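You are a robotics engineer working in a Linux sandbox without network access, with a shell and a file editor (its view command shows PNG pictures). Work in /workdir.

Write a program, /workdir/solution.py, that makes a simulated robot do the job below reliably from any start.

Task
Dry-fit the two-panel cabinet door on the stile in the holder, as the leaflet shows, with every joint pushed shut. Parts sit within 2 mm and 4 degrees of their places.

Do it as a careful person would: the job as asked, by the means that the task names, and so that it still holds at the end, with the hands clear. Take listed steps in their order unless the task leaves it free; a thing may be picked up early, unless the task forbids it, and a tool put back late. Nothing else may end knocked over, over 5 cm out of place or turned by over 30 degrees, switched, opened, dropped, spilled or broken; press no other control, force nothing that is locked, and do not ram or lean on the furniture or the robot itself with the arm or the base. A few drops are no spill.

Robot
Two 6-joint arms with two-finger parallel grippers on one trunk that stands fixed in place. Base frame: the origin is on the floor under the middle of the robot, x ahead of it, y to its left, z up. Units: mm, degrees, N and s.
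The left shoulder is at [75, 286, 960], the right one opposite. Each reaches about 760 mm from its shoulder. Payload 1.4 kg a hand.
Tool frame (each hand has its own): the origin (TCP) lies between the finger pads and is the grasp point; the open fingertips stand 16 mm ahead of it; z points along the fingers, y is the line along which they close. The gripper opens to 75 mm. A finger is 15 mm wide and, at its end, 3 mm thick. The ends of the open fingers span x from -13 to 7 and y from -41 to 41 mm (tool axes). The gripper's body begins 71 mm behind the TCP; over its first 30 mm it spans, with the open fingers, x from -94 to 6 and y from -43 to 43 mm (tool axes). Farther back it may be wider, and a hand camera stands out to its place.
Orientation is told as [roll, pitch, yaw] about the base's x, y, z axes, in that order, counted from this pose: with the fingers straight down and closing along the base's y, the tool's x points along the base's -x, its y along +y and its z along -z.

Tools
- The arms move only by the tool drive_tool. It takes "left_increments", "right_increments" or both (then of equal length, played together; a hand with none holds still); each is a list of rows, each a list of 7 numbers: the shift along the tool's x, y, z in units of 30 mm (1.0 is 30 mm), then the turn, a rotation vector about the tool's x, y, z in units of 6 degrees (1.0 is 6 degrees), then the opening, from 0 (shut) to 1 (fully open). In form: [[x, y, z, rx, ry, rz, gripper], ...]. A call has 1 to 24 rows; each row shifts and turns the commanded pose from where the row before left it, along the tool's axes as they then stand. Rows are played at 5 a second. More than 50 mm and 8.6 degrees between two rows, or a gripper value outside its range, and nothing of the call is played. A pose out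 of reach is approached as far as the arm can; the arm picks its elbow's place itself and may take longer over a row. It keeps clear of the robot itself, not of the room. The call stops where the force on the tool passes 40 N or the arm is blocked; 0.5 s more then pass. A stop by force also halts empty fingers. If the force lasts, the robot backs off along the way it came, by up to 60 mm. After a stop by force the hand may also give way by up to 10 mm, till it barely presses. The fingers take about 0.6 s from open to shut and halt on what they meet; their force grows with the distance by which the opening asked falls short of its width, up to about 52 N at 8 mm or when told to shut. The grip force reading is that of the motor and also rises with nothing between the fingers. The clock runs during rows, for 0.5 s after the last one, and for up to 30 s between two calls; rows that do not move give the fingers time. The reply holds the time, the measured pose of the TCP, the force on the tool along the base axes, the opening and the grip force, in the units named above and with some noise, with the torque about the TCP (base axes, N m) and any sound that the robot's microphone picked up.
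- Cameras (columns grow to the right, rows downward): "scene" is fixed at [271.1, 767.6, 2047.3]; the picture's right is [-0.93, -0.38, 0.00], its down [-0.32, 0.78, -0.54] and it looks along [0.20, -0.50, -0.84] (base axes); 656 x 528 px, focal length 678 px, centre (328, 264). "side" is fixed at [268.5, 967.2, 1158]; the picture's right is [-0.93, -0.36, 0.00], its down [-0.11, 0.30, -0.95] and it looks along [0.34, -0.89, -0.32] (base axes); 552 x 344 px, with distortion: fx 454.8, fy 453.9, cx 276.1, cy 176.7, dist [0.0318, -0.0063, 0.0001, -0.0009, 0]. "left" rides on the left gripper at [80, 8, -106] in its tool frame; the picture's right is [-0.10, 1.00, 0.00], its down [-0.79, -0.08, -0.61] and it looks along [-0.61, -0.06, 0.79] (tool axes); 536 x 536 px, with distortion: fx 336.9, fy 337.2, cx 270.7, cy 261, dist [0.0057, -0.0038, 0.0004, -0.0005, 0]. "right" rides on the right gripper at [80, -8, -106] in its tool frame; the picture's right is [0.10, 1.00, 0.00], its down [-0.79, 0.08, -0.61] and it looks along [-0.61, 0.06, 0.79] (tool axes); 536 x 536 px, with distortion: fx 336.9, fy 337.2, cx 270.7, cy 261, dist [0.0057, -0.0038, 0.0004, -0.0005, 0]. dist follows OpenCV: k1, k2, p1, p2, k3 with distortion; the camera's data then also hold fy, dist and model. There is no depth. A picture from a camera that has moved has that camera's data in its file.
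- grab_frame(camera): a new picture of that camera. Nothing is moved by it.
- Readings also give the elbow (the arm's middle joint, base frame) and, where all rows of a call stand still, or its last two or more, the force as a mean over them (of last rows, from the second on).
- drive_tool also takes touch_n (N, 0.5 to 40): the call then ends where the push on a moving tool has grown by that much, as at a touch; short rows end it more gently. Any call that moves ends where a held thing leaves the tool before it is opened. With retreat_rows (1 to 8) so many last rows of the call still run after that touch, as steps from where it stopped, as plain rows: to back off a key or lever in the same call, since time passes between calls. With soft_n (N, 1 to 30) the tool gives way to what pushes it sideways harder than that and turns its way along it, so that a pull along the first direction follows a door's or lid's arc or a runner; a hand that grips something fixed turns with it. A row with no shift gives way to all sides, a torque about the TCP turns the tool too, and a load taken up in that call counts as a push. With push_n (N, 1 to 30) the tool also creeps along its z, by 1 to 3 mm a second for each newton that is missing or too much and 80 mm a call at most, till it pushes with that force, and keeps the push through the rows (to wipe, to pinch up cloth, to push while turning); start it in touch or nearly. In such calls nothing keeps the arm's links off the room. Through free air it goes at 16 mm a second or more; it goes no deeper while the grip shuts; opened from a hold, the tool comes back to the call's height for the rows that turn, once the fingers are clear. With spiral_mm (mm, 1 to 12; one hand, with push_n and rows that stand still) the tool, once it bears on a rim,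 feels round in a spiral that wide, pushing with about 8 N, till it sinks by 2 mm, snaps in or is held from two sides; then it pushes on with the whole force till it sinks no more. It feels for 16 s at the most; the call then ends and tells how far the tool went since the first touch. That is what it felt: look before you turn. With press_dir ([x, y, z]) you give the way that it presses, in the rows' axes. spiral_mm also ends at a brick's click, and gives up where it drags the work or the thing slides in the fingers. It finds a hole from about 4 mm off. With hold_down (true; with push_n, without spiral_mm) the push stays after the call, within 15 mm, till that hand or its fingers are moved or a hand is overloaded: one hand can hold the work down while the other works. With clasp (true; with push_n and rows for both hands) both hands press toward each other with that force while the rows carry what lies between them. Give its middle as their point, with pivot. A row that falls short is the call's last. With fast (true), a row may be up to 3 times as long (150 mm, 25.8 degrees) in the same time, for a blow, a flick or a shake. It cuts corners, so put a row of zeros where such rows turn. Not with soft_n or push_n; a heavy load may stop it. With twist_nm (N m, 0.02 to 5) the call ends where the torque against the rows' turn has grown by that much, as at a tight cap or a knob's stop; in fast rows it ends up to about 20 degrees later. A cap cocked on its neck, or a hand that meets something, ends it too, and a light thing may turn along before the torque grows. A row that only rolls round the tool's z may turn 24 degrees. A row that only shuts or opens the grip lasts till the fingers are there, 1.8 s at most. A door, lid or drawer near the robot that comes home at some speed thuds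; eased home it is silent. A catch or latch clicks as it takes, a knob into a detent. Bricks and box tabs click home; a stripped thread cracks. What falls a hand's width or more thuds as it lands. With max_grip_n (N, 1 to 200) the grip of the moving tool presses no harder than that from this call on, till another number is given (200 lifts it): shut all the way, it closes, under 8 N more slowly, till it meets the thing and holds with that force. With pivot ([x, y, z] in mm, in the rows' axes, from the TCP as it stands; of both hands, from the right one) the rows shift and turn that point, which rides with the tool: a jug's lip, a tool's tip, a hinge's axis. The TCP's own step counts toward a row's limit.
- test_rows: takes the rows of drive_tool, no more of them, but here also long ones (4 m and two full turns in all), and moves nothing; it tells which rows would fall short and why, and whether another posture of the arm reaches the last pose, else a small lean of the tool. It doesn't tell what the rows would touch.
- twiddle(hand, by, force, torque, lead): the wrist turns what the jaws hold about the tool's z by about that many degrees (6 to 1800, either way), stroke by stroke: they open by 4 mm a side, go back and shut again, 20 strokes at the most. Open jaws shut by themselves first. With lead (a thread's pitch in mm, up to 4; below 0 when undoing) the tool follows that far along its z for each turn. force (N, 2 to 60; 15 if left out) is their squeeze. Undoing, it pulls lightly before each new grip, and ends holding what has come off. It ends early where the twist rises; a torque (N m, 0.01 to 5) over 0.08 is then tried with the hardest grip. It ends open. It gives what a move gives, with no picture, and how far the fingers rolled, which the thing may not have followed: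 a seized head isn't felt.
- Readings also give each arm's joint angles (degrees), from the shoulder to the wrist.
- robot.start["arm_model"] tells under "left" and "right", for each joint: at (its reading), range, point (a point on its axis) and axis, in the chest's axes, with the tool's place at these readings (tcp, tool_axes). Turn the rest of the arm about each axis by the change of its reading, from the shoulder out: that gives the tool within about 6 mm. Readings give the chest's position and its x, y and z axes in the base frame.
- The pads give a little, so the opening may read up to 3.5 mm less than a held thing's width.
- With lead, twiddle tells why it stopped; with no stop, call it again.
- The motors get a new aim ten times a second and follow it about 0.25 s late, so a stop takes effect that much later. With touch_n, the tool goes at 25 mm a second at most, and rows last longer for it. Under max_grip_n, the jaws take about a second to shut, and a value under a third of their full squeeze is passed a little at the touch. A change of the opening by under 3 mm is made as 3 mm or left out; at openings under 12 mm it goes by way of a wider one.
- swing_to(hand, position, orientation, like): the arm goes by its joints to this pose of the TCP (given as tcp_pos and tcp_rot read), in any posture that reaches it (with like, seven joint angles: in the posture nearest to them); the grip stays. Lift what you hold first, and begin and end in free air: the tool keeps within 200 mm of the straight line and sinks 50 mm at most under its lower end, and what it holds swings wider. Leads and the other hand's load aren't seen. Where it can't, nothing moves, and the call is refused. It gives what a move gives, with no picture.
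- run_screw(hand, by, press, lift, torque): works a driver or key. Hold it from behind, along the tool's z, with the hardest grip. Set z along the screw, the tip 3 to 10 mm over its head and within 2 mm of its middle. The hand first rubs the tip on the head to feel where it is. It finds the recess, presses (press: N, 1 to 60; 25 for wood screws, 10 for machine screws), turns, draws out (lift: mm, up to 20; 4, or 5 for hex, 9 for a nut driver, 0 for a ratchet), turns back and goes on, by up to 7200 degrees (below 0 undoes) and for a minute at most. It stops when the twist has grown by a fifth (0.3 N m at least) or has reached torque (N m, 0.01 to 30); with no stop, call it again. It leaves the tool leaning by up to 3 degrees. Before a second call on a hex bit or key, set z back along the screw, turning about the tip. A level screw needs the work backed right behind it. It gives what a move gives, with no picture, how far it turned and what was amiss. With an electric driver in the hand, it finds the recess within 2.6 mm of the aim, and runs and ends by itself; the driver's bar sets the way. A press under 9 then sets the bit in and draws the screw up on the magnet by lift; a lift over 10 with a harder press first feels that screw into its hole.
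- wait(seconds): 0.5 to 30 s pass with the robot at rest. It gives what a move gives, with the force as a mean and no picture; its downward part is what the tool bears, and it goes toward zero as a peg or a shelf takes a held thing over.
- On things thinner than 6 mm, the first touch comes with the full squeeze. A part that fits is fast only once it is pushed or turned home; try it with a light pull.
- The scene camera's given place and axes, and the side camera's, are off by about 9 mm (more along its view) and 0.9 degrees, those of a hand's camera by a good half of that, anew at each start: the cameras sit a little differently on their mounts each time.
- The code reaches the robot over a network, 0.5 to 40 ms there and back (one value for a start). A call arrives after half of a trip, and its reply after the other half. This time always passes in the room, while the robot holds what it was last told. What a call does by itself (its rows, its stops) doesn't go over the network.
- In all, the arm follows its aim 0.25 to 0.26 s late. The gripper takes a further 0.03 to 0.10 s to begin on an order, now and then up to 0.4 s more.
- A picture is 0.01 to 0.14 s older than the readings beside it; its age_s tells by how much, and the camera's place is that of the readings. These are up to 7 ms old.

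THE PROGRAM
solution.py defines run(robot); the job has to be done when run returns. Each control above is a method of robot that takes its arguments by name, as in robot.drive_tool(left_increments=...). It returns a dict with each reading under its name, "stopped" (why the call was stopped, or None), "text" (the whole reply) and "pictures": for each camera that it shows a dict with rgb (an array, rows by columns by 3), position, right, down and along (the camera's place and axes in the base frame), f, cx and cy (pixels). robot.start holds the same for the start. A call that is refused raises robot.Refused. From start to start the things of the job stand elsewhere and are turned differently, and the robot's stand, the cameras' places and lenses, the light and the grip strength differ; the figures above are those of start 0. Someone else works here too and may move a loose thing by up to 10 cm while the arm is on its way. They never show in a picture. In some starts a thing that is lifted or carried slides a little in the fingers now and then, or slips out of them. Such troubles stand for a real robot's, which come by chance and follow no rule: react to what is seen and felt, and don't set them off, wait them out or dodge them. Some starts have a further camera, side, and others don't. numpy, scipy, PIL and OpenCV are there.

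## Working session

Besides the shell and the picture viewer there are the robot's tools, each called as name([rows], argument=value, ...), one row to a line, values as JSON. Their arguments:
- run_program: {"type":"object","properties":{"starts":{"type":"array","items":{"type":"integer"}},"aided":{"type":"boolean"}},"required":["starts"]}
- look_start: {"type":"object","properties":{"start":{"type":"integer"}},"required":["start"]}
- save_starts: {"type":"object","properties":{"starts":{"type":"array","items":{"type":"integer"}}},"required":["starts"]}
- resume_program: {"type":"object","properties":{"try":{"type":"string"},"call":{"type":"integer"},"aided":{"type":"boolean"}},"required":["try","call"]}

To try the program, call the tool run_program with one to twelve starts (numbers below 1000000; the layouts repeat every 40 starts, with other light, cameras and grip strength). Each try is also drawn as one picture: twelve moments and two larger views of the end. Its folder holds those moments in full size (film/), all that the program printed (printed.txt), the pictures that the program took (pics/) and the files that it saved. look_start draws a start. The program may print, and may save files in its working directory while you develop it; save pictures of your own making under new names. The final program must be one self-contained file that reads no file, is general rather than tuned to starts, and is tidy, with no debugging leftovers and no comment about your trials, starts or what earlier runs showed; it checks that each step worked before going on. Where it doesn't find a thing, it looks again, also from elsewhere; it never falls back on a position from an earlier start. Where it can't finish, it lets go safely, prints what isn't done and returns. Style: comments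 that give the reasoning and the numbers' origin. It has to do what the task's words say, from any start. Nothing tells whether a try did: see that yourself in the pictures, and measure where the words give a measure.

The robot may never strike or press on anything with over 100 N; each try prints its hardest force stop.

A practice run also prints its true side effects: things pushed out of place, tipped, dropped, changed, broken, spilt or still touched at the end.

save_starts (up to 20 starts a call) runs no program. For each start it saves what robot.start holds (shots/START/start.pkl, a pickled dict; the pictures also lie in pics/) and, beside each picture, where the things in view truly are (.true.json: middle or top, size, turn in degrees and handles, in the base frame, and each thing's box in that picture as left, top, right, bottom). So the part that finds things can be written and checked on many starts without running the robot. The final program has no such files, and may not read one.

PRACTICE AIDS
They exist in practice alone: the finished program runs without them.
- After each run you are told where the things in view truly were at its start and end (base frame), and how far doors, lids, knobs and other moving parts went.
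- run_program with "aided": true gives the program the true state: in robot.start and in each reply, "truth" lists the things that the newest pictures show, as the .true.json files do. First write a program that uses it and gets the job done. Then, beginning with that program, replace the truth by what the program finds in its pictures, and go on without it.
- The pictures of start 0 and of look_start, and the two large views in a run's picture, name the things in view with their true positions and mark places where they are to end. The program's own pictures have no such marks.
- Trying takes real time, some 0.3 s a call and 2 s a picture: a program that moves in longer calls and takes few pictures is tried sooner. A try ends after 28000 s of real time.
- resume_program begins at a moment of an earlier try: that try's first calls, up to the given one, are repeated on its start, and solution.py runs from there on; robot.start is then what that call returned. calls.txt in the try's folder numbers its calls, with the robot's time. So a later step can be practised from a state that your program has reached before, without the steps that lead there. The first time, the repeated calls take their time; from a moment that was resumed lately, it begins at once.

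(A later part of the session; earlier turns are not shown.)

```bash
cd /workdir; cat src/j_fitting.py
```

```text
# ---------------------------------------------------------------------------
# Putting a part into its seat, and pushing it home
# ---------------------------------------------------------------------------

SHUT = 0.9                              # a joint with a smaller gap (mm) is taken as shut
NEARLY = 1.4                            # the last pushes on the upper stile shut such a gap below
FORCES = (18, 27, 35, 41)               # push fits take up to about 25 N; the robot stops at 40
FLANK = np.array([5.4, 0, 2])           # on the straight side of the shut fingers
# What the pictures cannot resolve is searched for, a little way along and across the door.
SEARCH = ((0, 0), (0, 0), (0, 1.5), (0, -1.5), (1.5, 0), (-1.5, 0))


def look_at_joint(cell, freedom):
    """Both hand cameras look, so that neither has to judge a distance along its line of sight."""
    standing = cell.door and cell.door[0] not in freedom.members
    return cell.locate(cell.arms, [freedom] + (cell.rocking() if standing else []), 16, 0.42)


def lower_edge(arm, way):
    """The two ends of the held part's lower edge, in the tool's frame."""
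    half, up = way.seat.kind.shape.half, np.sign(way.seat.T[2, 2])
    return apply(inv(way.flip @ arm.grasp), [(s * half[0], 0, -half[2] * up) for s in (-1, 1)])


def line_up(cell, arm, way, offset):
    """Brings the part's lower edge to just above where it goes in."""
    seat = way.seat
    beyond = seat.kind.shape.half[1] * 0.65 if seat.wedge else 0
    for height in (7, 4, 4, 4, 4):
        views = look_at_joint(cell, cell.in_jaws(arm))
        if height == 7 and seat.kind.lopsided and groove_contrast(cell, views, arm.held) < -0.06:
            arm.grasp = TWIST @ arm.grasp
            arm.carry()
            raise Setback(f"the {arm.held.name} has its groove on the other side")
        goal = shift(*offset) @ way.tool(arm.grasp, seat.entry + height, way.tilt, beyond)
        ends = lower_edge(arm, way)
        off = apply(arm.tool(), ends) - apply(goal, ends)
        say('line', height, off.ravel())
        if height == 4 and norm(off[:, :2]).max() < 1.0 and np.abs(off[:, 2]).max() < 3:
            return
        arm.settle(goal, 0.8, points=ends)


def entered(cell, arm, seat, depth, within=8):
    """Looks whether the held part is so deep in its seat at both ends; beside it, it is 13 mm off."""
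    look_at_joint(cell, cell.in_jaws(arm))
    misses = seat.misses(arm.held.T)
    say('entered', misses.ravel(), arm.force, np.array([cell.lean(r) for r in seat.rails]))
    return misses[:, 2].max() < seat.entry - depth and np.abs(misses[:, :2]).max() < within


def plug_in(cell, arm, way, offset):
    """Lowers a part onto its tapered tenons; tells whether it went past their tips."""
    seat, part = way.seat, arm.held
    arm.move(shift(*offset) @ way.tool(arm.grasp, seat.entry - 3, 0), speed=3)
    say('down', seat.misses(part.T).ravel(), arm.force)
    if seat.misses(part.T)[:, 2].max() > seat.entry - 3.5:
        arm.shove(4, 6, sway=sway(seat))
    return entered(cell, arm, seat, 2)


def slide_in(cell, arm, way, offset):
    """Lowers a panel past its bevel into both grooves, and then on as far as the hand can go."""
    seat = way.seat
    arm.move(shift(*offset) @ way.tool(arm.grasp, seat.entry - 7.5, way.lean), speed=3)
    if seat.misses(arm.held.T)[:, 2].max() > seat.entry - 5:
        arm.shove(3, 1.5, lower_edge(arm, way).mean(0), sway=sway(seat))
    if not entered(cell, arm, seat, 4 - way.lean / 15, 5):
        return False
    if not way.at_mouth:
        for heights in np.split(np.linspace(seat.entry - 14, way.hold, 10), [2]):
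            arm.through([arm.solve(way.tool(arm.grasp, height, way.lean))[0] for height in heights], 8)
            say('slid', seat.misses(arm.held.T).ravel(), arm.force)
            if seat.misses(arm.held.T)[:, 2].max() > heights[-1] + 8:
                arm.relax()             # the hand cants it; let go, it goes on by itself
                return entered(cell, arm, seat, 11, 3)
    return True


def release_panel(cell, arm, way):
    """Lets a panel slide home. One that leans in the mouth of its grooves is first stood up.

    For that the jaws open to a loose fork: it need not be in line with the panel, so it gets farther.
    """
    part, upright = arm.held, way.tool(arm.grasp, way.hold, -1)
    angles, tip = np.arange(0, 41, 5), apply(upright, 16 * Z)
    forks = 11 + (part.kind.way_out(arm.grasp) - 10) * np.tan(angles * DEG)
    goals = shift(forks / 2 - 3) @ tipped(upright, unit(np.cross(upright[:3, 2], X)), angles[:, None], tip)
    best = np.argmax(np.minimum(arm.solve(goals)[1], 10))
    arm.relax()
    arm.held = None
    if way.at_mouth:
        arm.jaws(forks[best])
        part.T = way.seat.T @ shift(z=way.hold) @ way.flip
        arm.move(goals[best], speed=3)
        say('stood up', angles[best], forks[best], log6(inv(goals[best]) @ arm.tool()))
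    arm.jaws(50)


def wedge_in(cell, arm, way, offset):
    """Sets the tilted stile's foot into the holder, draws it against the near blocks and rights it.

    The arm is too soft to press by overshooting, so it is told the forces: down, and toward itself.
    """
    seat, foot = way.seat, lower_edge(arm, way).mean(0)

    def go(stages, down, back):
        path, _ = arm.solve(np.array([shift(*offset) @ way.tool(arm.grasp, seat.entry - depth, tilt, beyond)
                                      for depth, tilt, beyond in stages]))
        arm.through(list(path), 8, force=-down * Z - back * X, point=foot)
        say('wedge', np.array(stages[-1]), seat.misses(arm.held.T).ravel(), arm.force, arm.width)

    go([(2, way.tilt, 0.65 * seat.kind.shape.half[1])], 1, 0)
    go([(3, way.tilt, 0)], 2, 3)
    if way.tilt > way.lean:
        go([(4, tilt, 0) for tilt in np.linspace(way.tilt, way.lean, 4)], 1, 1.5)
    if way.lean:                        # let go at the mouth, it rights itself by its weight
        return entered(cell, arm, seat, 0.5, 4)
    go([(7, 0, 0), (10, 0, 0)], 0, 0)
    if not entered(cell, arm, seat, 3, 5):
        return False
    offset = 0 * offset
    go([(depth, 0, 0) for depth in np.linspace(10, seat.entry, 4)], 0, 0)
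    return True


def sway(seat):
    """How much a push may swing across the door: a fraction of a newton tips the rails."""
    return 0.25 if seat.rails else 1.0


def coaxing(seat, part):
    """The sideways force that frees a loose fit: toward its lower end, and against its tilt."""
    ends, up = seat.misses(part.T)[:, 2], part.T[:3, 2] * np.sign(part.T[2, 2])
    force = seat.T[:3, 0] * np.clip((ends[0] - ends[1]) / 2, -4, 4) - X * np.clip(40 * up[0], -3, 3)
    return 0 * Z if seat.joints or seat.rails else force


def push_home(cell, arm, way):
    """Pushes a gripped part down to where it is to be let go, unless it slides in the jaws."""
    seat, part, grasp = way.seat, arm.held, arm.grasp
    for count, force in enumerate(seat.pushes):
        gap = seat.misses(part.T)[:, 2].max() - way.hold
        if gap < SHUT + count / 2 or norm(log6(inv(grasp) @ arm.grasp)[:3]) > 3.5:
            break
        arm.shove(min(gap, 14), force, aside=coaxing(seat, part), sway=sway(seat))
        say('push', force, seat.misses(part.T).ravel(), arm.force, 'give %.1f' % arm.give(arm.q))
        look_at_joint(cell, cell.in_jaws(arm, 3))
        say('   seen', seat.misses(part.T).ravel(), log6(inv(grasp) @ arm.grasp), np.array([cell.lean(r) for r in seat.rails]))
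    # A rail can swivel on its tenon; it is left square, for the panels' sake. Others are left upright.
    if seat.rails and abs(cell.lean(seat.rails[0])) > 1.5:
        arm.move(seat.upright @ inv(seat.T) @ arm.tool(), speed=3)
    askew = log6(inv(seat.T @ way.flip) @ part.T)[5] * part.T[2, 2]
    if abs(askew) > 1.2 and part.name == "rail":
        arm.move(about(part.T[:3, 3], rz(-askew)) @ arm.tool(), speed=3)
        say('square', askew, log6(inv(seat.T @ way.flip) @ part.T))


def in_seat(seat, part, mm):
    """A part in its seat can slide up and down, rock a little, and has some play."""
    half = seat.kind.shape.half
    foot = part.T @ shift(z=(10 - half[2]) * np.sign(part.T[2, 2]))
    rock = min(1.5, mm / half[0] / DEG)
    return Freedom([part], foot, [0.5, 0.3, mm, 1.0, rock, min(1.0, 0.3 / half[0] / DEG)])


def follow_down(cell, way, part):
    """Finds a loose-fitting part that was let go: it may have slid home, part way, or not at all."""
    seat, perched = way.seat, part.T
    views = [cell.view(arm) for arm in cell.arms]
    cell.bodies.remove(part)
    cell.look(cell.arms, cell.rocking() if cell.door else (), 24, views)
    cell.bodies.append(part)
    results = []
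    for height in (None, *np.arange(0, seat.misses(perched)[:, 2].max() + 4, 8)):
        part.T = perched if height is None else seat.T @ shift(z=height) @ way.flip
        fit = Fit(views, [part], cell.bodies, [in_space(part, 3, 4) if height is None
                                               else in_seat(seat, part, 3)], 12)
        results.append((fit.evidence([part]) * (0.9 if height is None else 1), part.T))
    evidence, part.T = max(results, key=lambda result: result[0])
    say('followed', np.array([e for e, _ in results]), seat.misses(part.T).ravel())
    if evidence < 0:
        cell.lose(part)
        raise Setback(f"the {part.name} is gone from its seat")


def fit_part(cell, plan, part):
    arm, way, seat = plan.arm, plan.way, plan.way.seat
    half = seat.kind.shape.half
    mouth = seat.T[:3, 3] + Z * (seat.entry - half[2])
    cell.attend(arm, [way.tool(arm.grasp, seat.entry + 16, way.tilt), way.tool(arm.grasp, way.hold, way.lean)],
                mouth + corners((-half[0], 0, 3), (half[0], 0, 25)) @ cell.holder.T[:3, :3].T)
    insert = plug_in if seat.joints else wedge_in if seat.wedge else slide_in
    for along, across in SEARCH:
        offset = cell.holder.T[:3, :3] @ (along, across, 0)
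        line_up(cell, arm, way, offset)
        above = arm.tool()
        if insert(cell, arm, way, offset):
            break
        arm.move(shift(z=above[2, 3] - arm.tool()[2, 3] + 3) @ arm.tool())
    else:
        raise Setback(f"the {part.name} does not go in")
    if not way.lean:
        with contextlib.suppress(Setback):
            push_home(cell, arm, way)
    if part.shape is PANEL:
        release_panel(cell, arm, way)
    else:
        let_go(arm)
    part.examined = True
    if not seat.joints:
        follow_down(cell, way, part)
        if seat.flip(part) is None:
            raise Setback(f"the {part.name} has not gone into its seat")
    cell.seat(seat, part, way.flip)


def press_pose(cell, arm, seat, point, force):
    """The cheapest way to set the shut fingers on a point, and the tool's point that bears."""
    part = seat.part
    heading, pitch, roll = grid(range(-90, 91, 15), [*range(0, 76, 6), 90], range(-90, 91, 30))
    level = pitch == 90
    R = rz(heading) @ ry(-pitch) @ DOWN @ rz((roll - heading) * ~level)
    # The tips' lowest edge bears; it is set a little short, as the tips' end holds better on a
    # narrow top than their flank.
    tip = corners((-4.5, -2.5, 16), (3.5, 2.5, 16))
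    low = np.exp(-(R @ tip.T)[:, 2] / 0.5)
    bearing = np.where(level[:, None], FLANK, (low / low.sum(1, keepdims=True)) @ tip)
    T = pose(R, point - (R @ bearing[..., None])[..., 0])
    q, leeway = arm.solve(np.array([shift(z=14) @ T, shift(z=-8) @ T]))
    # Closing across the door, the tips would be narrow enough to sink into a mortise.
    i = np.flatnonzero((leeway.min(0) > 8) & (np.abs(R[:, 0, 1]) < 0.75))
    gap = body_gap(arm.balls(q[1, i], 0), ARM_RADII, cell.obstacles(*cell.door))
    door = body_gap(arm.balls(q[0, i], 0), ARM_RADII, cell.door) - 10
    give = arm.give(q[1, i])
    # On a swaying, narrow edge only the level flank stays put, but it makes the arm very soft.
    skids = bool(seat.rails) * (part.shape.half[1] < 6 or force < 5) * 3 * np.abs(R[i, 0, 2])
    cost = np.full(len(T), np.inf)
    cost[i] = (np.where(level[i], 1.2, pitch[i] / 40 + skids) + np.abs(roll[i]) / 300 + give / 10
               + np.maximum(force - LONGEST_LEAD / give, 0) / 8
               + cramp(np.minimum(gap, 2 * door), leeway.min(0)[i]))
    best = cost.argmin()
    return cost[best], T[best], bearing[best]


def lowered(seat, part, x, by):
    """Where the part is if it has gone down at x; a long one then turns about its other end."""
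    if len(seat.joints) < 2 or not x:
        return shift(z=-by) @ part.T
    return part.T @ about(-x * X, ry(by / (2 * x) / DEG * np.sign(part.T[2, 2])))


def press(cell, seat, x, forces):
    """Presses on a part's top at x along it, harder and harder, until that joint has gone down.

    A door that leans is first drawn upright, by the friction of a light touch.
    """
    part = seat.part

    def spot(T=None):
        return apply(upward(part.T if T is None else T), (x, 0, part.shape.half[2]))

    def gap():
        return np.interp(x, part.shape.half[0] * np.array([-1, 1]), seat.misses(part.T)[:, 2])

    def look(mm):
        look_at_joint(cell, in_seat(seat, part, mm))
        part.T = seat.snap(part.T)

    def right_door():
        astray = (spot() - spot(seat.upright))[0]
        if seat.rails and abs(astray) > (4 if max(forces) > 1 else 1.5):
            arm.move(shift(-astray) @ arm.tool(), speed=3, force=-2 * Z, point=bearing)
            say('righted', astray)

    options = [(*press_pose(cell, arm, seat, spot(), np.median(forces)), arm) for arm in cell.arms]
    cost, T, bearing, arm = min(options, key=lambda option: option[0])
    if np.isinf(cost):
        raise NoWay("no hand reaches where the part has to be pressed")
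    start, stroke = gap(), 7 if seat.joints else 30
    cell.shut(arm)
    cell.attend(arm, [shift(z=14) @ T, T], spot() + corners((0, -25, 2), (0, 25, 20)))
    for height in (6, 3):
        look(1.5)
        T[:3, 3] = spot() - T[:3, :3] @ bearing
        arm.settle(shift(z=height) @ T, points=[bearing])
    arm.move(shift(z=-2) @ T, speed=3)
    for force in forces:
        right_door()
        before = apply(arm.tool(), bearing)[2]
        arm.shove(np.clip(gap(), 0, stroke), force, bearing, coaxing(seat, part), sway(seat))
        sunk = max(before - apply(arm.tool(), bearing)[2], 0)
        part.T = lowered(seat, part, x, np.clip(gap(), 0, sunk))
        look(1.5 + sunk / 2)
        astray = apply(arm.tool(), bearing) - spot()
        say('press', arm.name, x, force, 'give %.1f pitch %.0f sunk %.1f' % (arm.give(arm.q), angle_between(T[:3, 2], -Z), sunk), seat.misses(part.T).ravel(), astray, np.array([cell.lean(r) for r in seat.rails]))
        if gap() < max(SHUT, start - 7 if len(seat.joints) > 1 else 0) or norm(astray[:2]) > 7:
            break
    right_door()
    arm.move(shift(z=20) @ arm.tool())


def inspect(cell, seat):
    """Measures how far a part stands proud of its seat, looking from elsewhere if need be."""
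    part = seat.part
    for arm in (None, *cell.arms):
        with contextlib.suppress(Setback):
            if arm:
                cell.watch(arm, apply(part.T, part.shape.vertices) + 3 * Z, fresh=[arm.q])
            look_at_joint(cell, in_seat(seat, part, 2.5))
            say('seated', seat.name, seat.misses(part.T).ravel(), np.array([cell.lean(r) for r in seat.rails]))
            if seat.flip(part) is not None:
                gaps, part.T = seat.gaps(part.T), seat.snap(part.T)
                return gaps
    cell.lose(part)
    raise Setback(f"the {part.name} is not in its seat")


def drive_home(cell, seat):
    """Presses on a part until all its joints are shut, and leaves the door upright.

    Tells the widest gap that is left. A panel has 3 mm of room under the upper stile. That stile
    stands 150 mm above where the door leans from, so it may lean by about a degree only.
    """
    last = seat is cell.seats[-1]
    allowed = 2.5 if seat.kind is PANEL_KIND else SHUT if last else NEARLY
    for count in range(1 + 3 * max(len(seat.joints), 1)):
        gaps = inspect(cell, seat)
        if gaps.max() > allowed:
            # Pressed at an end, a stile may just see-saw about a tight joint in its middle.
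            joint = 1 if last and count % 2 == 0 and gaps[1] > 2 else gaps.argmax()
            press(cell, seat, (seat.joints or [0])[joint], FORCES if seat.joints else (3, 5, 8))
        elif seat.rails and abs(np.mean([*map(cell.lean, seat.rails)])) > (1.0 if last else ASKEW):
            press(cell, seat, 0, [1])
        else:
            return gaps.max()
    return inspect(cell, seat).max()
```

```bash
cd /workdir; cat src/k_finding.py
```

```text
# ---------------------------------------------------------------------------
# Finding things anywhere on the bench
# ---------------------------------------------------------------------------

BENCH = np.array([(-275, -640), (400, 640)])        # the bench top, measured from the holder
REACHED = np.array([(400, -250), (750, 250)])       # where a holder can be that both arms reach
FOUND = 0.42                                        # true finds have a merit of 0.5 to 0.9
MOUNTING = np.array([9, 9, 15, 0.9, 0.9, 0.9])       # how far a room's camera is off its data
GROOVE_SHADE = 0.9                                  # grooves show darker than this, grain lighter
UNKNOWN = 0.35                                      # the share of any colour where nothing is seen


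def ramp(value, low, high):
    return np.clip((value - low) / (high - low), 0, 1)


def materials(view, centre):
    """How much each pixel looks like each material. The grey bench sets the white balance."""
    rgb = cv2.GaussianBlur(view.rgb.astype(np.float32), (0, 0), 1.0) + 1
    spots = np.column_stack(grid(range(-200, 300, 10), range(-560, 561, 10), [TABLE])) + (*centre, 0)
    u, v = view.project(spots[view.shows(spots)]).astype(int).T
    samples = rgb[v, u][np.argsort(rgb[v, u].sum(1))]
    rgb /= np.median(samples[len(samples) // 10:len(samples) * 6 // 10], axis=0)
    light, (r, g, b) = rgb.mean(2), np.moveaxis(rgb / rgb.sum(2, keepdims=True), 2, 0)
    # Against the bench, r - b is 0.06 to 0.2 for wood and over 0.26 for the stained panels.
    orange, red = ramp(r - b, 0.21, 0.27), ramp(r - g, 0.32, 0.4)
    wood = ramp(r - b, 0.035, 0.075) * (1 - orange)
    return {"wood": wood * ramp(light, 1.1, 1.9), "beech": ramp(r - b, 0.06, 0.1) * ramp(light, 1.3, 2.0),
            "brown": wood * (1 - ramp(light, 1.9, 2.4)), "orange": orange * (1 - red),
            "white": (1 - ramp(r - b, 0.1, 0.16)) * ramp(light, 1.6, 2.4)}


def sample(view, image, points):
    """The image's values where the points are seen (... x n x 3)."""
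    uv = view.project(points.astype(np.float32)).astype(np.float32).reshape(-1, points.shape[-2], 2)
    values = [cv2.remap(image, uv[at:at + 30000], None, cv2.INTER_NEAREST, borderValue=UNKNOWN)
              for at in range(0, len(uv), 30000)]
    return np.concatenate(values).reshape(points.shape[:-1])


def carried(group, motion):
    """Copies of a group of bodies, moved; the first carries the others."""
    copies = [copy.copy(body) for body in group]
    for body in copies:
        body.T, body.carrier = motion @ body.T, None if body is copies[0] else copies[0]
    return copies


def surface(body):
    """Points spread over a body's top, or over its face if it is a sheet."""
    points = np.column_stack(grid(*[np.linspace(-0.75, 0.75, 3 + int(h / 60)) * h
                                    for h in body.shape.half])) + body.shape.middle
    if body.shape is LEAFLET:
        points[:, 1] = 0.57 * points[:, 2] - 96
    points = apply(body.T, points)
    if body.shape is not LEAFLET and body.carrier is None:
        points[:, 2] = apply(body.T, body.shape.hulls[0])[:, 2].max()
    elif body.carrier:
        points = points[points[:, 2] > points[:, 2].mean() + 1]
    return np.unique(points.round(), axis=0)


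class Search:
    """Looks through one picture. What known bodies cover counts neither for nor against a find."""

    def __init__(self, cell, view):
        self.cell, self.view = cell, view
        centre = cell.holder.T[:2, 3] if cell.holder else REACHED.mean(0)
        self.colours, self.area = materials(view, centre), BENCH + centre if cell.holder else REACHED

    def uncovered(self):
        covered = np.zeros(self.view.rgb.shape[:2], np.uint8)
        for body in self.cell.bodies + self.view.screens:
            for hull in body.shape.hulls:
                points = apply(body.T, hull)
                if (apply(inv(self.view.T), points)[:, 2] > 5).all():
                    cv2.fillConvexPoly(covered, cv2.convexHull(
                        self.view.project(points).round().astype(np.int32)), 1)
        return {name: np.where(covered, UNKNOWN, image) for name, image in self.colours.items()}

    def filling(self, colours, group, places):
        """How well the bodies' own colours fill them, with the group shifted to each place."""
        return np.mean([sample(self.view, colours[body.shape.colour], surface(body) + places[:, None])
                        .mean(1) for body in group], 0)

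    def guesses(self, colours, group, count):
        """The likeliest places for a group: its colours lie inside its outline, and not outside."""
        view, found, kept = copy.copy(self.view), [], []
        view.screens, size = [], norm(group[0].shape.half[:2] if group[0].shape is LEAFLET
                                      else group[0].shape.half)
        step = np.clip(size / 12, 3, 12)
        places = np.column_stack(grid(*(np.arange(*ends, step) for ends in self.area.T), [0]))
        middle = sample(view, cv2.dilate(colours[group[-1].shape.colour], np.ones((9, 9))),
                        (places + group[0].T[:3, 3] + Z * group[0].shape.middle[2])[:, None])
        places = places[(middle[:, 0] >= UNKNOWN) | (len(group) > 1)]
        eye, sight = view.T[:3, 3], view.T[:3, 2]
        ahead = (eye + sight * (TABLE - eye[2]) / min(sight[2], -0.3)) * (1, 1, 0)
        lopsided = norm(sum(body.T[:2, 3] for body in group)) > 12      # a tray that is partly empty
        for yaw in np.arange(-180, 180 * lopsided, min(step / size / DEG, 15)) if len(places) else ():
            turned = carried(group, pose(rz(yaw)))
            filled = self.filling(colours, turned, places)
            index = np.argsort(-filled)[:1500]
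            near, score = places[index], filled[index] / 2
            probe = carried(turned, shift(*ahead))
            for body in probe:
                edges = Edges(view, body, probe)
                index = np.flatnonzero(edges.outline)
                index = index[::len(index) // 36 + 1]
                for sign in (1, -1) if len(index) else ():
                    points = edges.P[index] - ahead - sign * 0.75 * step * unit(edges.rate[index])
                    score += sign / len(probe) * sample(view, colours[body.shape.colour],
                                                        points + near[:, None]).mean(1)
            found += [(score[i], *near[i, :2], yaw) for i in np.argsort(-score)[:60]]
        for _, x, y, yaw in sorted(found, reverse=True):
            if len(kept) < count and all(np.hypot(x - a, y - b) + abs(np.sin((yaw - c) * DEG)) * size
                                         > 2 * step for a, b, c in kept):
                kept.append((x, y, yaw))
                yield carried(group, pose(rz(yaw), (x, y, 0)))

    def merit(self, group, colours, mm=6):
        """Fits a group to the picture; near 1 if all its edges and its colours are there."""
        lead = group[0]
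        freedom = Freedom(group, pose(EYE, lead.T[:3, 3]),
                          [mm, mm, mm / 6, 0.3, 0.3, min(mm, 9) / norm(lead.shape.half) / DEG])
        scene = list(dict.fromkeys(self.cell.bodies + group))
        share, length = Fit([self.view], group, scene, [freedom], mm).support()
        return share * length / (length + 2) * np.sqrt(self.filling(colours, group, 0 * EYE)[0])

    def gone(self, group):
        """Whether a group should show in the picture, and does not."""
        points, eye = surface(group[0]), self.view.T[:3, 3]
        others = [body for body in self.cell.bodies if body not in group] + self.view.screens
        if (self.view.shows(points) & (first_hit(eye, points, others) > 1)).mean() < 0.6:
            return False
        before = [body.T for body in group]
        merit = self.merit(group, self.colours, 5 if group[0].examined else 12)
        moved = norm(before[0][:3, 3] - group[0].T[:3, 3])
        if merit < 0.5 or moved > 4: say('still', group[0].name, '%.2f' % merit, moved.round())
        if group[0].examined and moved < 8:     # what the hands' cameras told is more exact
            for body, T in zip(group, before):
                body.T = T
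        else:
            group[0].examined = False
        return merit < 0.7 * FOUND

    def find(self, group, least=FOUND):
        """Puts the group at the best of its likely places, in any of its stances."""
        colours, cell = self.uncovered(), self.cell
        lead = group[0]
        rivals = [(self.merit(guess, colours, max(6, norm(lead.shape.half) / 12)), guess)
                  for stance in stances(group)
                  for guess in self.guesses(colours, stance, 4 if cell.holder else 12)]
        rivals = [(merit, guess) for merit, guess in rivals if not overlaps(core(guess[0]), cell.bodies) and (
            not isinstance(lead, Part) or abs(at_rest(cell, guess[0]) - guess[0].T)[2, 3] < 7)]
        # A part may also be in the seat that is next to be filled, or have dropped back into its tray.
        places = [(seat.T, None) for seat in cell.open_seats()[:1] if seat.kind.shape is lead.shape]
        if isinstance(lead, Part) and lead.home and lead.home[0] in cell.bodies:
            places.append((lead.home[0].T @ lead.home[1], lead.home[0]))
        for T, tray in places:
            guess = [Body(lead.name, lead.shape, T, tray)]
            if not overlaps(core(guess[0]), [body for body in cell.bodies if body.shape is lead.shape]):
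                rivals.append((self.merit(guess, self.colours, 1.5), guess))
        merit, found = max(rivals, key=lambda rival: rival[0], default=(0, None))
        say('find', group[0].name, '%.2f' % merit, found and log6(found[0].T))
        if merit > least:
            for body, twin in zip(group, found):
                body.T = twin.T
            lead.carrier = found[0].carrier
            cell.bodies += group
            cell.missing[:] = [other for other in cell.missing if other[0] is not lead]


def stances(group):
    """The ways in which a group can rest on the bench, each placed at the origin."""
    lead = group[0]
    if not isinstance(lead, Part):
        return [carried(group, shift(z=lead.T[2, 3]) @ inv(lead.T))]
    turns = (rx(90), EYE) if lead.shape in (STILE, PANEL) else (rx(90), EYE, ry(90))
    return [[Body(lead.name, lead.shape, pose(R, Z * (TABLE + up + np.abs(R[2]) @ lead.shape.half)))]
            for R in turns for up in ((0, PLATE) if lead.shape is STILE else (0,))]


def core(body):
    axis = body.shape.half.argmax()
    return apply(body.T, body.shape.middle
                 + np.outer(np.linspace(-0.8, 0.8, 20), EYE[axis] * body.shape.half))


def at_rest(cell, body):
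    """The body's pose when it is set down on the bench, or on the holder's plate if it is over it."""
    over = (np.abs(apply(inv(cell.holder.T), core(body))[:, :2]) < HOLDER.half[:2]).all(1).any()
    height = TABLE + PLATE * over + np.abs(body.T[2, :3]) @ body.shape.half
    return shift(z=height - body.T[2, 3]) @ body.T


def fixed_view(cell, camera):
    """A picture from a camera of the room, which is first set right against what is well known."""
    view = cell.picture(camera)
    known = [body for body in cell.bodies if (body.carrier or body).examined]
    share = 0.5 if camera in cell.cameras else 1.0
    view.T = cell.cameras.get(camera, view.T)
    if known:
        fit = Fit([view], known, cell.bodies, [Freedom([view], view.T, share * MOUNTING)], 25 * share)
        if fit.support()[0] < 0.4:
            fit.place(0 * fit.x)
    cell.cameras[camera] = view.T
    return view


def searches(cell):
    """One picture after the other: from the room's cameras, then from the hands'."""
    for camera in ("scene", "side"):
        if camera in cell.robot.start["pictures"]:
            yield Search(cell, fixed_view(cell, camera))
    patches = ((200, 300), (-90, 300), (110, 0), (-90, 0), (-90, -330), (150, -330))
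    for x, y in patches if cell.holder else ():
        arm = cell.right if y < 0 else cell.left
        with contextlib.suppress(Setback):
            cell.park(arm.other)
            calibrate(cell, arm)
            points = cell.holder.T[:3, 3] + (x, y, 0) + corners((-90, -130, -30), (90, 130, -30))
            cell.watch(arm, points, dips=(40, 52, 64), ranges=(340, 420, 500))
            views = [cell.view(arm)]
            cell.look([arm], views=views)
            yield Search(cell, views[0])


def survey(cell):
    """Checks that everything is still where it was, and searches for what is not."""
    for arm in cell.arms:
        cell.park(arm)
    for count, search in enumerate(searches(cell)):
        for body in cell.leaders() if count == 0 else ():
            if search.gone(cell.group(body)):
                cell.lose(body)
        # Big things come first, as a small one may look like a piece of a big one.
        for group in sorted(cell.missing, key=lambda group: -norm(group[0].shape.half)):
            search.find(group)
        if not cell.missing:
            break
    needed = [group[0].name for group in cell.missing if group[-1].shape not in (BLOCK, STAND)]
    if needed:
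        raise Setback("not found: " + ", ".join(needed))
    for arm in cell.arms:
        calibrate(cell, arm)
    for body in sorted(cell.leaders(), key=lambda body: body.T[1, 3]):
        if not body.examined and body.shape is not LEAFLET:
            examine(cell, body)


def find_holder(cell):
    """All else is measured from the holder, so an error in its place does no harm."""
    holder = Body("holder", HOLDER, shift(z=TABLE + 34.5))
    cell.missing.append([holder])
    for arm in cell.arms:
        cell.park(arm)
    for search in searches(cell):
        search.find([holder], 0.75 * FOUND)
        if holder in cell.bodies:
            break
    else:
        cell.missing.clear()
        raise Setback("the holder is not found")
    view, level = search.view, pose(rz(log6(holder.T)[5]), (*holder.T[:2, 3], TABLE + 34.5))
    view.T, holder.T = level @ inv(holder.T) @ view.T, level
    Fit([view], [holder], [holder], [on_bench(holder, 30, 3), Freedom([view], view.T, MOUNTING)], 6)
    cell.holder, cell.seats, holder.examined = holder, seats(holder), True
    # Other people's benches adjoin on both sides, and odds and ends stand along the back.
    x, y, _ = holder.T[:3, 3]
    cell.keep_out += [zone((x - 300, y + side * 650, 0), (x + 500, y + side * 1400, 930))
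                      for side in (-1, 1)] + [zone((x + 300, y - 650, 0), (x + 900, y + 650, 1500))]
    cell.unseen = [zone((x + 40, y - 650, 0), (x + 300, y + 650, 1010)),
                   zone((x - 100, y - 650, 0), (x + 300, y + 650, 890))]


def calibrate(cell, arm):
    """Learns where the arm's camera and fingers truly are, from five views of the holder."""
    postures = []
    while len(arm.sightings) < 5:
        cell.park(arm.other)
        if not arm.sightings and not postures:
            cell.find_fingers(arm)
        if len(postures) == 10:
            raise Setback(f"the {arm.name} camera does not find the holder")
        cell.watch(arm, apply(cell.holder.T, np.outer((-150, -50, 50, 150), X)), fresh=postures,
                   ranges=(190, 260, 340, 420))
        postures.append(arm.q)
        cell.look([arm], [], 30 if arm.sightings else 70)


def groove_contrast(cell, views, part):
    """Above zero if a part's only groove is on the face where it is thought to be, else below.

    A face's middle is compared with its rims, which works in the shade too, where edges fade.
    """
    half, total = part.shape.half, 0
    along, out = (X, Z) if part.shape is STILE else (Z, X)
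    for view, side in itertools.product(views, (1, -1)):
        line = np.outer(np.linspace(-0.85, 0.85, 40), along * half) + side * out * half
        strips = apply(part.T, line + np.outer((-6.8, 6.8, -2, 0, 2), Y)[:, None])
        eye, (a, b) = view.T[:3, 3], view.project(strips[:2])
        seen = np.abs((unit(np.gradient(a, axis=0)) * (b - a)[:, ::-1]) @ (1, -1)) > 7     # pixels wide
        for strip in strips[:2]:
            seen &= (view.shows(strip) & (first_hit(eye, strip, cell.bodies) > 1)
                     & (first_hit(eye, strip, view.screens, 2) > 1))
        if seen.sum() > 10:
            light = np.median(sample(view, view.channels[..., 0], strips[:, seen]), 1)
            total += side * (GROOVE_SHADE - light[2:].min() / light[:2].mean())
            say('groove', part.name, side, seen.sum(), light, '%.2f' % (light[2:].min() / light[:2].mean()))
    return total


def rivals(cell, part):
    """All the ways in which a part that was seen from afar may truly lie, with their freedoms."""
    axis = part.shape.half.argmax()
    kinds = (NARROW_KIND, WIDE_KIND) if part.name == "rail" else (part.kind,)
    start = part.T
    for kind, roll in itertools.product(kinds, range(0, 360, 30)):
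        rolled = start @ pose(turn(axis, roll))
        if roll < 180 or kind in (STILE_KIND, NARROW_KIND):
            part.kind, part.T = kind, rolled
            if roll % 90 == 0:
                part.T = at_rest(cell, part)
                yield cell.resting(part, 5), 1.0
            # It may also be propped up on something, which is less likely.
            part.T = rolled
            yield Freedom([part], rolled, [5, 5, 5, *(3 + 6 * EYE[axis])]), 0.93


def examine(cell, body):
    """A close look from the side shows just how a thing lies, and which face has the grooves."""
    group, postures, single = cell.group(body), [], isinstance(body, Part)
    arms = sorted(cell.arms, key=lambda arm: -arm.side * (body.T[1, 3] - cell.holder.T[1, 3]))
    # Seen from above, a groove's lit wall looks like the wood beside it.
    low = (24, 32) if single else (40, 52)
    for arm, dips in ((arms[0], low), (arms[0], (36, 48)), (arms[1], low), (arms[0], (44, 60))):
        cell.park(arm.other)
        try:
            cell.watch(arm, np.vstack([apply(b.T, b.shape.vertices) for b in group]), fresh=postures,
                       across=[body.T[:3, body.shape.half.argmax()] * single], dips=dips,
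                       ranges=(220, 280, 350, 420))
        except Setback:
            continue
        postures.append(arm.q)
        views = [cell.view(arm)]
        cell.look([arm], views=views)
        fit = Fit(views, group, cell.bodies, cell.loose(body, 12), 45)
        share, clear = fit.support()[0], True
        if single:
            results = []
            for freedom, likelihood in rivals(cell, body):
                trial = Fit(views, group, cell.bodies, [freedom], 14)
                results.append((trial.evidence(group) * likelihood, trial.support()[0], body.kind, body.T))
            evidence, share, body.kind, body.T = max(results, key=lambda result: result[0])
            margin = min(evidence - e for e, _, kind, T in results
                         if kind is not body.kind or abs(T[:3, 1] @ body.T[:3, 1]) < 0.77)
            clear = margin > 0.02 * evidence + 1
            if body.kind.lopsided:
                contrast = groove_contrast(cell, views, body)
                body.T = body.T if contrast > 0 else body.T @ TWIST
                clear &= abs(contrast) > 0.06 or dips[0] > 40
            say('   ', 'ev %.0f margin %.1f' % (evidence, margin), body.shape.half)
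        say('examine', body.name, arm.name, 'share %.2f' % share, log6(body.T)); show(views, group, cell.bodies)
        if share < (0.65 if single else 0.45):      # the trays are dark, so their edges are faint
            fit.place(0 * fit.x)
        elif clear:
            body.examined = True
            return
    cell.lose(body)
    raise Setback(f"the {body.name} is not seen clearly")
```

```bash
cd /workdir; cat dev/sim.py dev/t13.py dev/t16.py dev/hook.py dev/t14.py
```

```text
from core import *
HOLD=pickle.load(open('/workdir/dev/holders.pkl','rb'))
class Fake:
    def __init__(s,n): s.start=load(n)
def world(cell,tr,h):
    """bodies from the truth"""
    cell.holder=Body('holder',HOLDER,pose(rz(-90),(h[0],h[1],774.5))); W=dict(stile=[],rail=[],tenon=[],panel=[])
    for t in tr:
        n=t['name']; c=np.array(t['centre'],float); R=rz(t['yaw'])
        if n=='door stile':
            if t['tilt']>45: R=R@rx(90 if np.sin(np.radians(t['yaw']))<0 else -90)
            else: c[2]+=.5
            W['stile'].append(Part('stile',STILE_KIND,pose(R,c)))
        elif 'rail' in n: W['rail'].append(Part(n,NARROW_KIND if 'narrow' in n else WIDE_KIND,pose(R@rx(90),c)))
        elif n=='beech tenon': W['tenon'].append(Part('tenon',TENON_KIND,pose(R,c)))
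        elif n=='door panel': W['panel'].append(Part('panel',PANEL_KIND,pose(R,c)))
        elif n=='tenon block': W['block']=Body('block',BLOCK,pose(R,c))
    if len(W['panel'])==2: W['stand']=Body('stand',STAND,pose(W['panel'][0].T[:3,:3],np.r_[(W['panel'][0].T+W['panel'][1].T)[:2,3]/2,753]))
    cell.bodies=[cell.holder]+W['stile']+W['rail']+W['tenon']+W['panel']+[W[k] for k in('block','stand') if k in W]
    for p in W['tenon']: p.carrier=W.get('block')
    for p in W['panel']: p.carrier=W.get('stand')
    return W

def leaflet(cell,c,yaw):
    sh=Shape().solid(np.array([(x,y,z) for x in(-210,210) for y,z in((-97,-133),(97,-133),(0,133))],float)).done()
    sh.boxes=[(np.array([0,0,z]),np.array([210,97*(133-z+22)/266,22])) for z in np.linspace(-111,111,6)]
    cell.bodies.append(Body('leaflet',sh,pose(rz(yaw),c)))

import core as _c
_named={id(v):k for k,v in vars(_c).items() if isinstance(v,(Shape,Kind))}
def dump(cell,path):
    class P(pickle.Pickler):
        def persistent_id(s,o): return 'robot' if o is cell.robot else _named.get(id(o))
    with open(path,'wb') as f: P(f).dump(cell)
def undump(path,robot=None):
    class U(pickle.Unpickler):
        def persistent_load(s,k): return robot if k=='robot' else getattr(_c,k)
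    return U(open(path,'rb')).load()
from sim import *
import core as C
C.say=lambda *a:0
PANEL_KIND.leans=(0,)
for n in map(int,sys.argv[1:]):
    cell=Cell(Fake(n)); h=HOLD[n][1]; h=np.round((h[:2]-[-3,-10])/50)*50+[-3,-10]; W=world(cell,truth(n),h)
    if 'stand' not in W: print(n,'no stand'); continue
    for a in cell.arms: a.q=PARKED
    cell.seats=seats(cell.holder)
    cell.bodies=[b for b in cell.bodies if b not in W['rail'] and b is not max(W['stile'],key=lambda p:p.T[0,3])]
    for s in cell.seats[:7]:
        p=Part('x',s.kind,s.T); cell.bodies.append(p); cell.seat(s,p,np.eye(4))
    st=W['stand']; ps=sorted(W['panel'],key=lambda p:p.T[0,3]); T0=[b.T for b in [st]+ps]
    ax=st.T[:3,0]*np.sign(st.T[1,0]); out=[]
    for ang in (0,-15,15,-27,27,-40,40,-55,55,-70,70):
        M=about(T0[0][:3,3]+55*np.cross(ax,Z),rz(ang))
        for b,T in zip([st]+ps,T0): b.T=M@T
        c=[]
        for p in ps:
            c.append(min(pick_options(cell,a,p)[0].min() for a in cell.arms)); cell.bodies.remove(p)
        cell.bodies+=ps; out.append('%d:%s'%(ang,'/'.join('%.1f'%x if np.isfinite(x) else '-' for x in c)))
    print(n,h[0].astype(int),T0[0][:2,3].round().astype(int),'%3.0f'%(np.degrees(np.arctan2(-ax[0],ax[1]))),' '.join(out),flush=True)
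from sim import *
import core as C
C.say=lambda *a:0
for n in map(int,sys.argv[1:]):
    cell=Cell(Fake(n)); h=HOLD[n][1]; h=np.round((h[:2]-[-3,-10])/50)*50+[-3,-10]; W=world(cell,truth(n),h); t0=time.time()
    if 'stand' not in W: print(n,'no stand'); continue
    for a in cell.arms: a.q=PARKED
    cell.seats=seats(cell.holder)
    cell.bodies=[b for b in cell.bodies if b not in W['rail'] and b is not max(W['stile'],key=lambda p:p.T[0,3])]
    for s in cell.seats[:7]:
        p=Part('x',s.kind,s.T); cell.bodies.append(p); cell.seat(s,p,np.eye(4))
    st=W['stand']; out=[]; home=st.T
    def play(self,cell,arm,hand,angle):
        M=self.place(angle)@inv(st.T)
        for b in cell.group(st): b.T=M@b.T
        w=log6(inv(home)@st.T); out.append('%s%+d(%.0f/%.0f)'%(arm.name[0],angle*np.sign(self.lever),norm(w[:2]),w[5]))
    Stroke.play=play; C.survey=lambda c:0
    try:
        for s in cell.seats[7:9]:
            for _ in range(3):
                p=choose(cell,s)
                if pick_cost(cell,p)>.9: bring_round(cell,st)
            P=Plan(cell,p,s); e=min((seat_options(cell,a,p,s,p.kind.grasps) for a in cell.arms),key=lambda o:o[0].min()); w=P.way or e[1][e[0].argmin()]
            out.append('p%.1f/%.1f%s[%s,%s]'%(pick_cost(cell,p),P.cost,'' if P.way else 'H',w and w.lean,w and w.hold))
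            p.T=s.T; p.carrier=None; cell.seat(s,p,np.eye(4))
        put_back(cell)
    except Setback as e: out.append(str(e))
    print(n,h[0].astype(int),*out,'%.0fs'%(time.time()-t0),flush=True)
"""development logging: overlays of every look, trace of every call"""
from sim import *
import core
LOG=open('trace.txt','w'); N=[0,0]
def say(*a): print(f'[{N[1]}]',*a,file=LOG,flush=True)
core.say=say
_look=Cell.look
def look(self,arms,freedoms=(),reach=12,views=None,least=SOFT,widths=(1,)):
    t=time.time(); before={b:b.T for b in self.bodies}
    fit=_look(self,arms,freedoms,reach,views,least,widths); N[0]+=1; freedoms=fit.freedoms[:len(freedoms)]
    ims=[]; at=0
    for v in fit.views:
        im=cv2.resize(v.rgb[:,:,::-1],None,fx=3,fy=3,interpolation=cv2.INTER_CUBIC); c=[]
        for e in fit.edges:
            if e.view is not v: continue
            for u,m,w in zip(e.uv,fit.matched[at:],e.weight): cv2.circle(im,(int((u[0]+.5)*3),int((u[1]+.5)*3)),1,(0,255,0) if m>.45*w else (0,0,255),-1)
            at+=len(e.uv)
            if freedoms and e.body is freedoms[0].members[0] and len(e.uv): c=e.uv
        ims.append(cv2.resize(im,None,fx=1/3,fy=1/3,interpolation=cv2.INTER_AREA))
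        x,y=np.clip((np.mean(c,0) if len(c) else v.centre)*3-268,0,np.array(im.shape[1::-1])-536).astype(int); ims.append(im[y:y+536,x:x+536])
    mosaic(ims,2,f'L{N[0]:03d}.jpg')
    say(f'look L{N[0]:03d}',[a.name for a in arms],fit.found,'sup %.2f/%d'%fit.support(),*['| %s %.2f/%d'%(f.members[0].name,*fit.support(f.members))+' '+str(f.spread@f.x) for f in freedoms],'cam %.1f/%.1f'%tuple(np.max([norm((f.spread@f.x).reshape(2,3)) for f in fit.freedoms[len(freedoms):]],0)),'%.1fs'%(time.time()-t))
    return fit
Cell.look=look
class Spy:
    def __init__(s,robot): s.r=robot; s.start=robot.start; s.Refused=robot.Refused; s.truth=None; s.last={}; s.seen={}
    def __getattr__(s,n):
        def f(**k):
            r=getattr(s.r,n)(**k); N[1]+=1
            if n=='grab_frame' and k['camera'] in ('scene','side'):
                if k['camera'] not in s.last: pickle.dump(r['pictures'][k['camera']],open(k['camera']+'.pkl','wb'))
                s.last.update(r['pictures'])
            if r.get('truth'):
                s.truth=r['truth']
                for t in s.truth:
                    if t['name'] in ('tenon block','panel stand'):
                        p=np.r_[t['centre'],t['yaw']]; o=s.seen.setdefault(t['name'],p)
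                        if norm(p-o)>2.5: say('MOVED',t['name'],p-o); s.seen[t['name']]=p
            extra=[l for l in r['text'].split('\n') if l and not l.startswith(('clock','left_','right_','chest','left joints','right joints','stops so far'))] if n!='grab_frame' else ''
            if extra: say(n,extra)
            return r
        return f
def true(cell,name):
    return [(t['centre'],t['yaw'],t['tilt']) for t in cell.robot.truth or [] if name in t['name']]
def show(views,bodies,scene):
    N[0]+=1; mosaic([draw(v,bodies,scene,2,col=(0,0,255)) for v in views],1,f'L{N[0]:03d}.jpg'); say(f'show L{N[0]:03d}')
core.show=show
_fv=core.fixed_view
def fixed_view(cell,camera):
    v=_fv(cell,camera); return v
_survey=core.survey
def survey(cell):
    try: _survey(cell)
    finally:
        if cell.robot.last.get('scene'):
            v=View(cell.robot.last['scene']); v.T=cell.cameras['scene']; show([v],cell.bodies,cell.bodies)
core.survey=survey
_drive=core.drive_home
def drive_home(cell,seat):
    r=_drive(cell,seat)
    say('true',r,[t for t in true(cell,seat.part.name) if norm(np.array(t[0])-seat.T[:3,3])<45])
    return r
core.drive_home=drive_home
_complete=core.complete
def complete(cell,seat):
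    dump(cell,f'state{N[1]:04d}.pkl'); _complete(cell,seat)
core.complete=complete
_regain=core.regain
def regain(cell):
    dump(cell,f'setback{N[1]:04d}.pkl'); _regain(cell)
core.regain=regain
def resume(robot,path):
    import traceback
    robot=Spy(robot); cell=undump(path,robot)
    for a in cell.arms: a.read(robot.start); a.anchor()
    try:
        for seat in cell.open_seats(): persist(cell,functools.partial(complete,cell,seat))
        persist(cell,functools.partial(finish,cell))
    except Exception: say(traceback.format_exc()[-1500:]); print('EXC')
    print('calls',N[1])
def go(robot):
    import traceback
    core.print=lambda *a: (say('PRINT',*a), print(*a) if 'setback' not in a[0] else 0)
    t=time.time()
    try: core.run(Spy(robot))
    except Exception: say(traceback.format_exc()[-1500:]); print('EXC')
    print('calls',N[1],'%.0fs'%(time.time()-t))
LAG=open('lag.txt','w')
def log_lag(arm,q,travel): print(arm.name,N[1],'miss',np.round(q-arm.q,2).tolist(),'lag',np.round(arm.aim-arm.q,2).tolist(),'mm %.1f'%norm((arm.tool(q)-arm.tool())[:3,3]),file=LAG,flush=True)
core.log_lag=log_lag
def log_lag(arm,q,travel,kind='move'):
    load=arm.lead(q, Z * arm.held.kind.weight, inv(arm.grasp)[:3, 3]) if arm.held else np.zeros(6)
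    print(json.dumps([arm.name,N[1],kind]+[np.round(v,3).tolist() for v in (q,travel,arm.aim,arm.q,load)]),file=LAG,flush=True)
core.log_lag=log_lag
from sim import *
import core as C
from PIL import Image
def pic(run,n,cam):
    d=json.load(open(f'/workdir/runs/{run}/pics/{n:03d}_{cam}.json')); d['rgb']=np.array(Image.open(f'/workdir/runs/{run}/pics/{n:03d}_{cam}.png').convert('RGB')); return d
def panel(L,t):
    ring=lambda y,b: np.array([(60.5-b,y,b-72),(b-60.5,y,b-72),(b-60.5,y,72-b),(60.5-b,y,72-b)])
    rings=[ring(-3,L),ring(-t,0),ring(t,0),ring(3,L)]
    faces = [unit(np.cross(np.roll(a, -1, 0) - a, b - a)) for a, b in zip(rings, rings[1:])]
    faces = [np.tile(-Y, (4, 1)), *faces, np.tile(Y, (4, 1))]
    shape = Shape(2.0, "orange").solid(np.vstack(rings))
    for k, i in itertools.product(range(4), range(4)):
        if norm(faces[k][i]-faces[k+1][i])>.01:
            shape.edge(rings[k][i], rings[k][(i + 1) % 4], faces[k][i], faces[k + 1][i])
        if k < 3: shape.edge(rings[k][i], rings[k + 1][i], faces[k + 1][i - 1], faces[k + 1][i])
    return shape.done()
if __name__=='__main__':
    v=View(pic('024_start36',563,'right')); v.T=np.eye(4)
    # corners read off the enlarged picture: near face bevel start, top near, top far (camera-side end), then the far end
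    pts=np.array([(217,158),(249,162),(280,157),(163,500),(181,499)])/3+(210,80)-1/3
    v2=View(pic('024_start36',575,'right')); v2.T=np.eye(4)
    ims=[]
    for vv,n in ((v,563),(v2,575)):
        ims.append(cv2.resize(vv.rgb[:290,130:400,::-1],None,fx=3,fy=3,interpolation=cv2.INTER_CUBIC))
    mosaic(ims,2)
```

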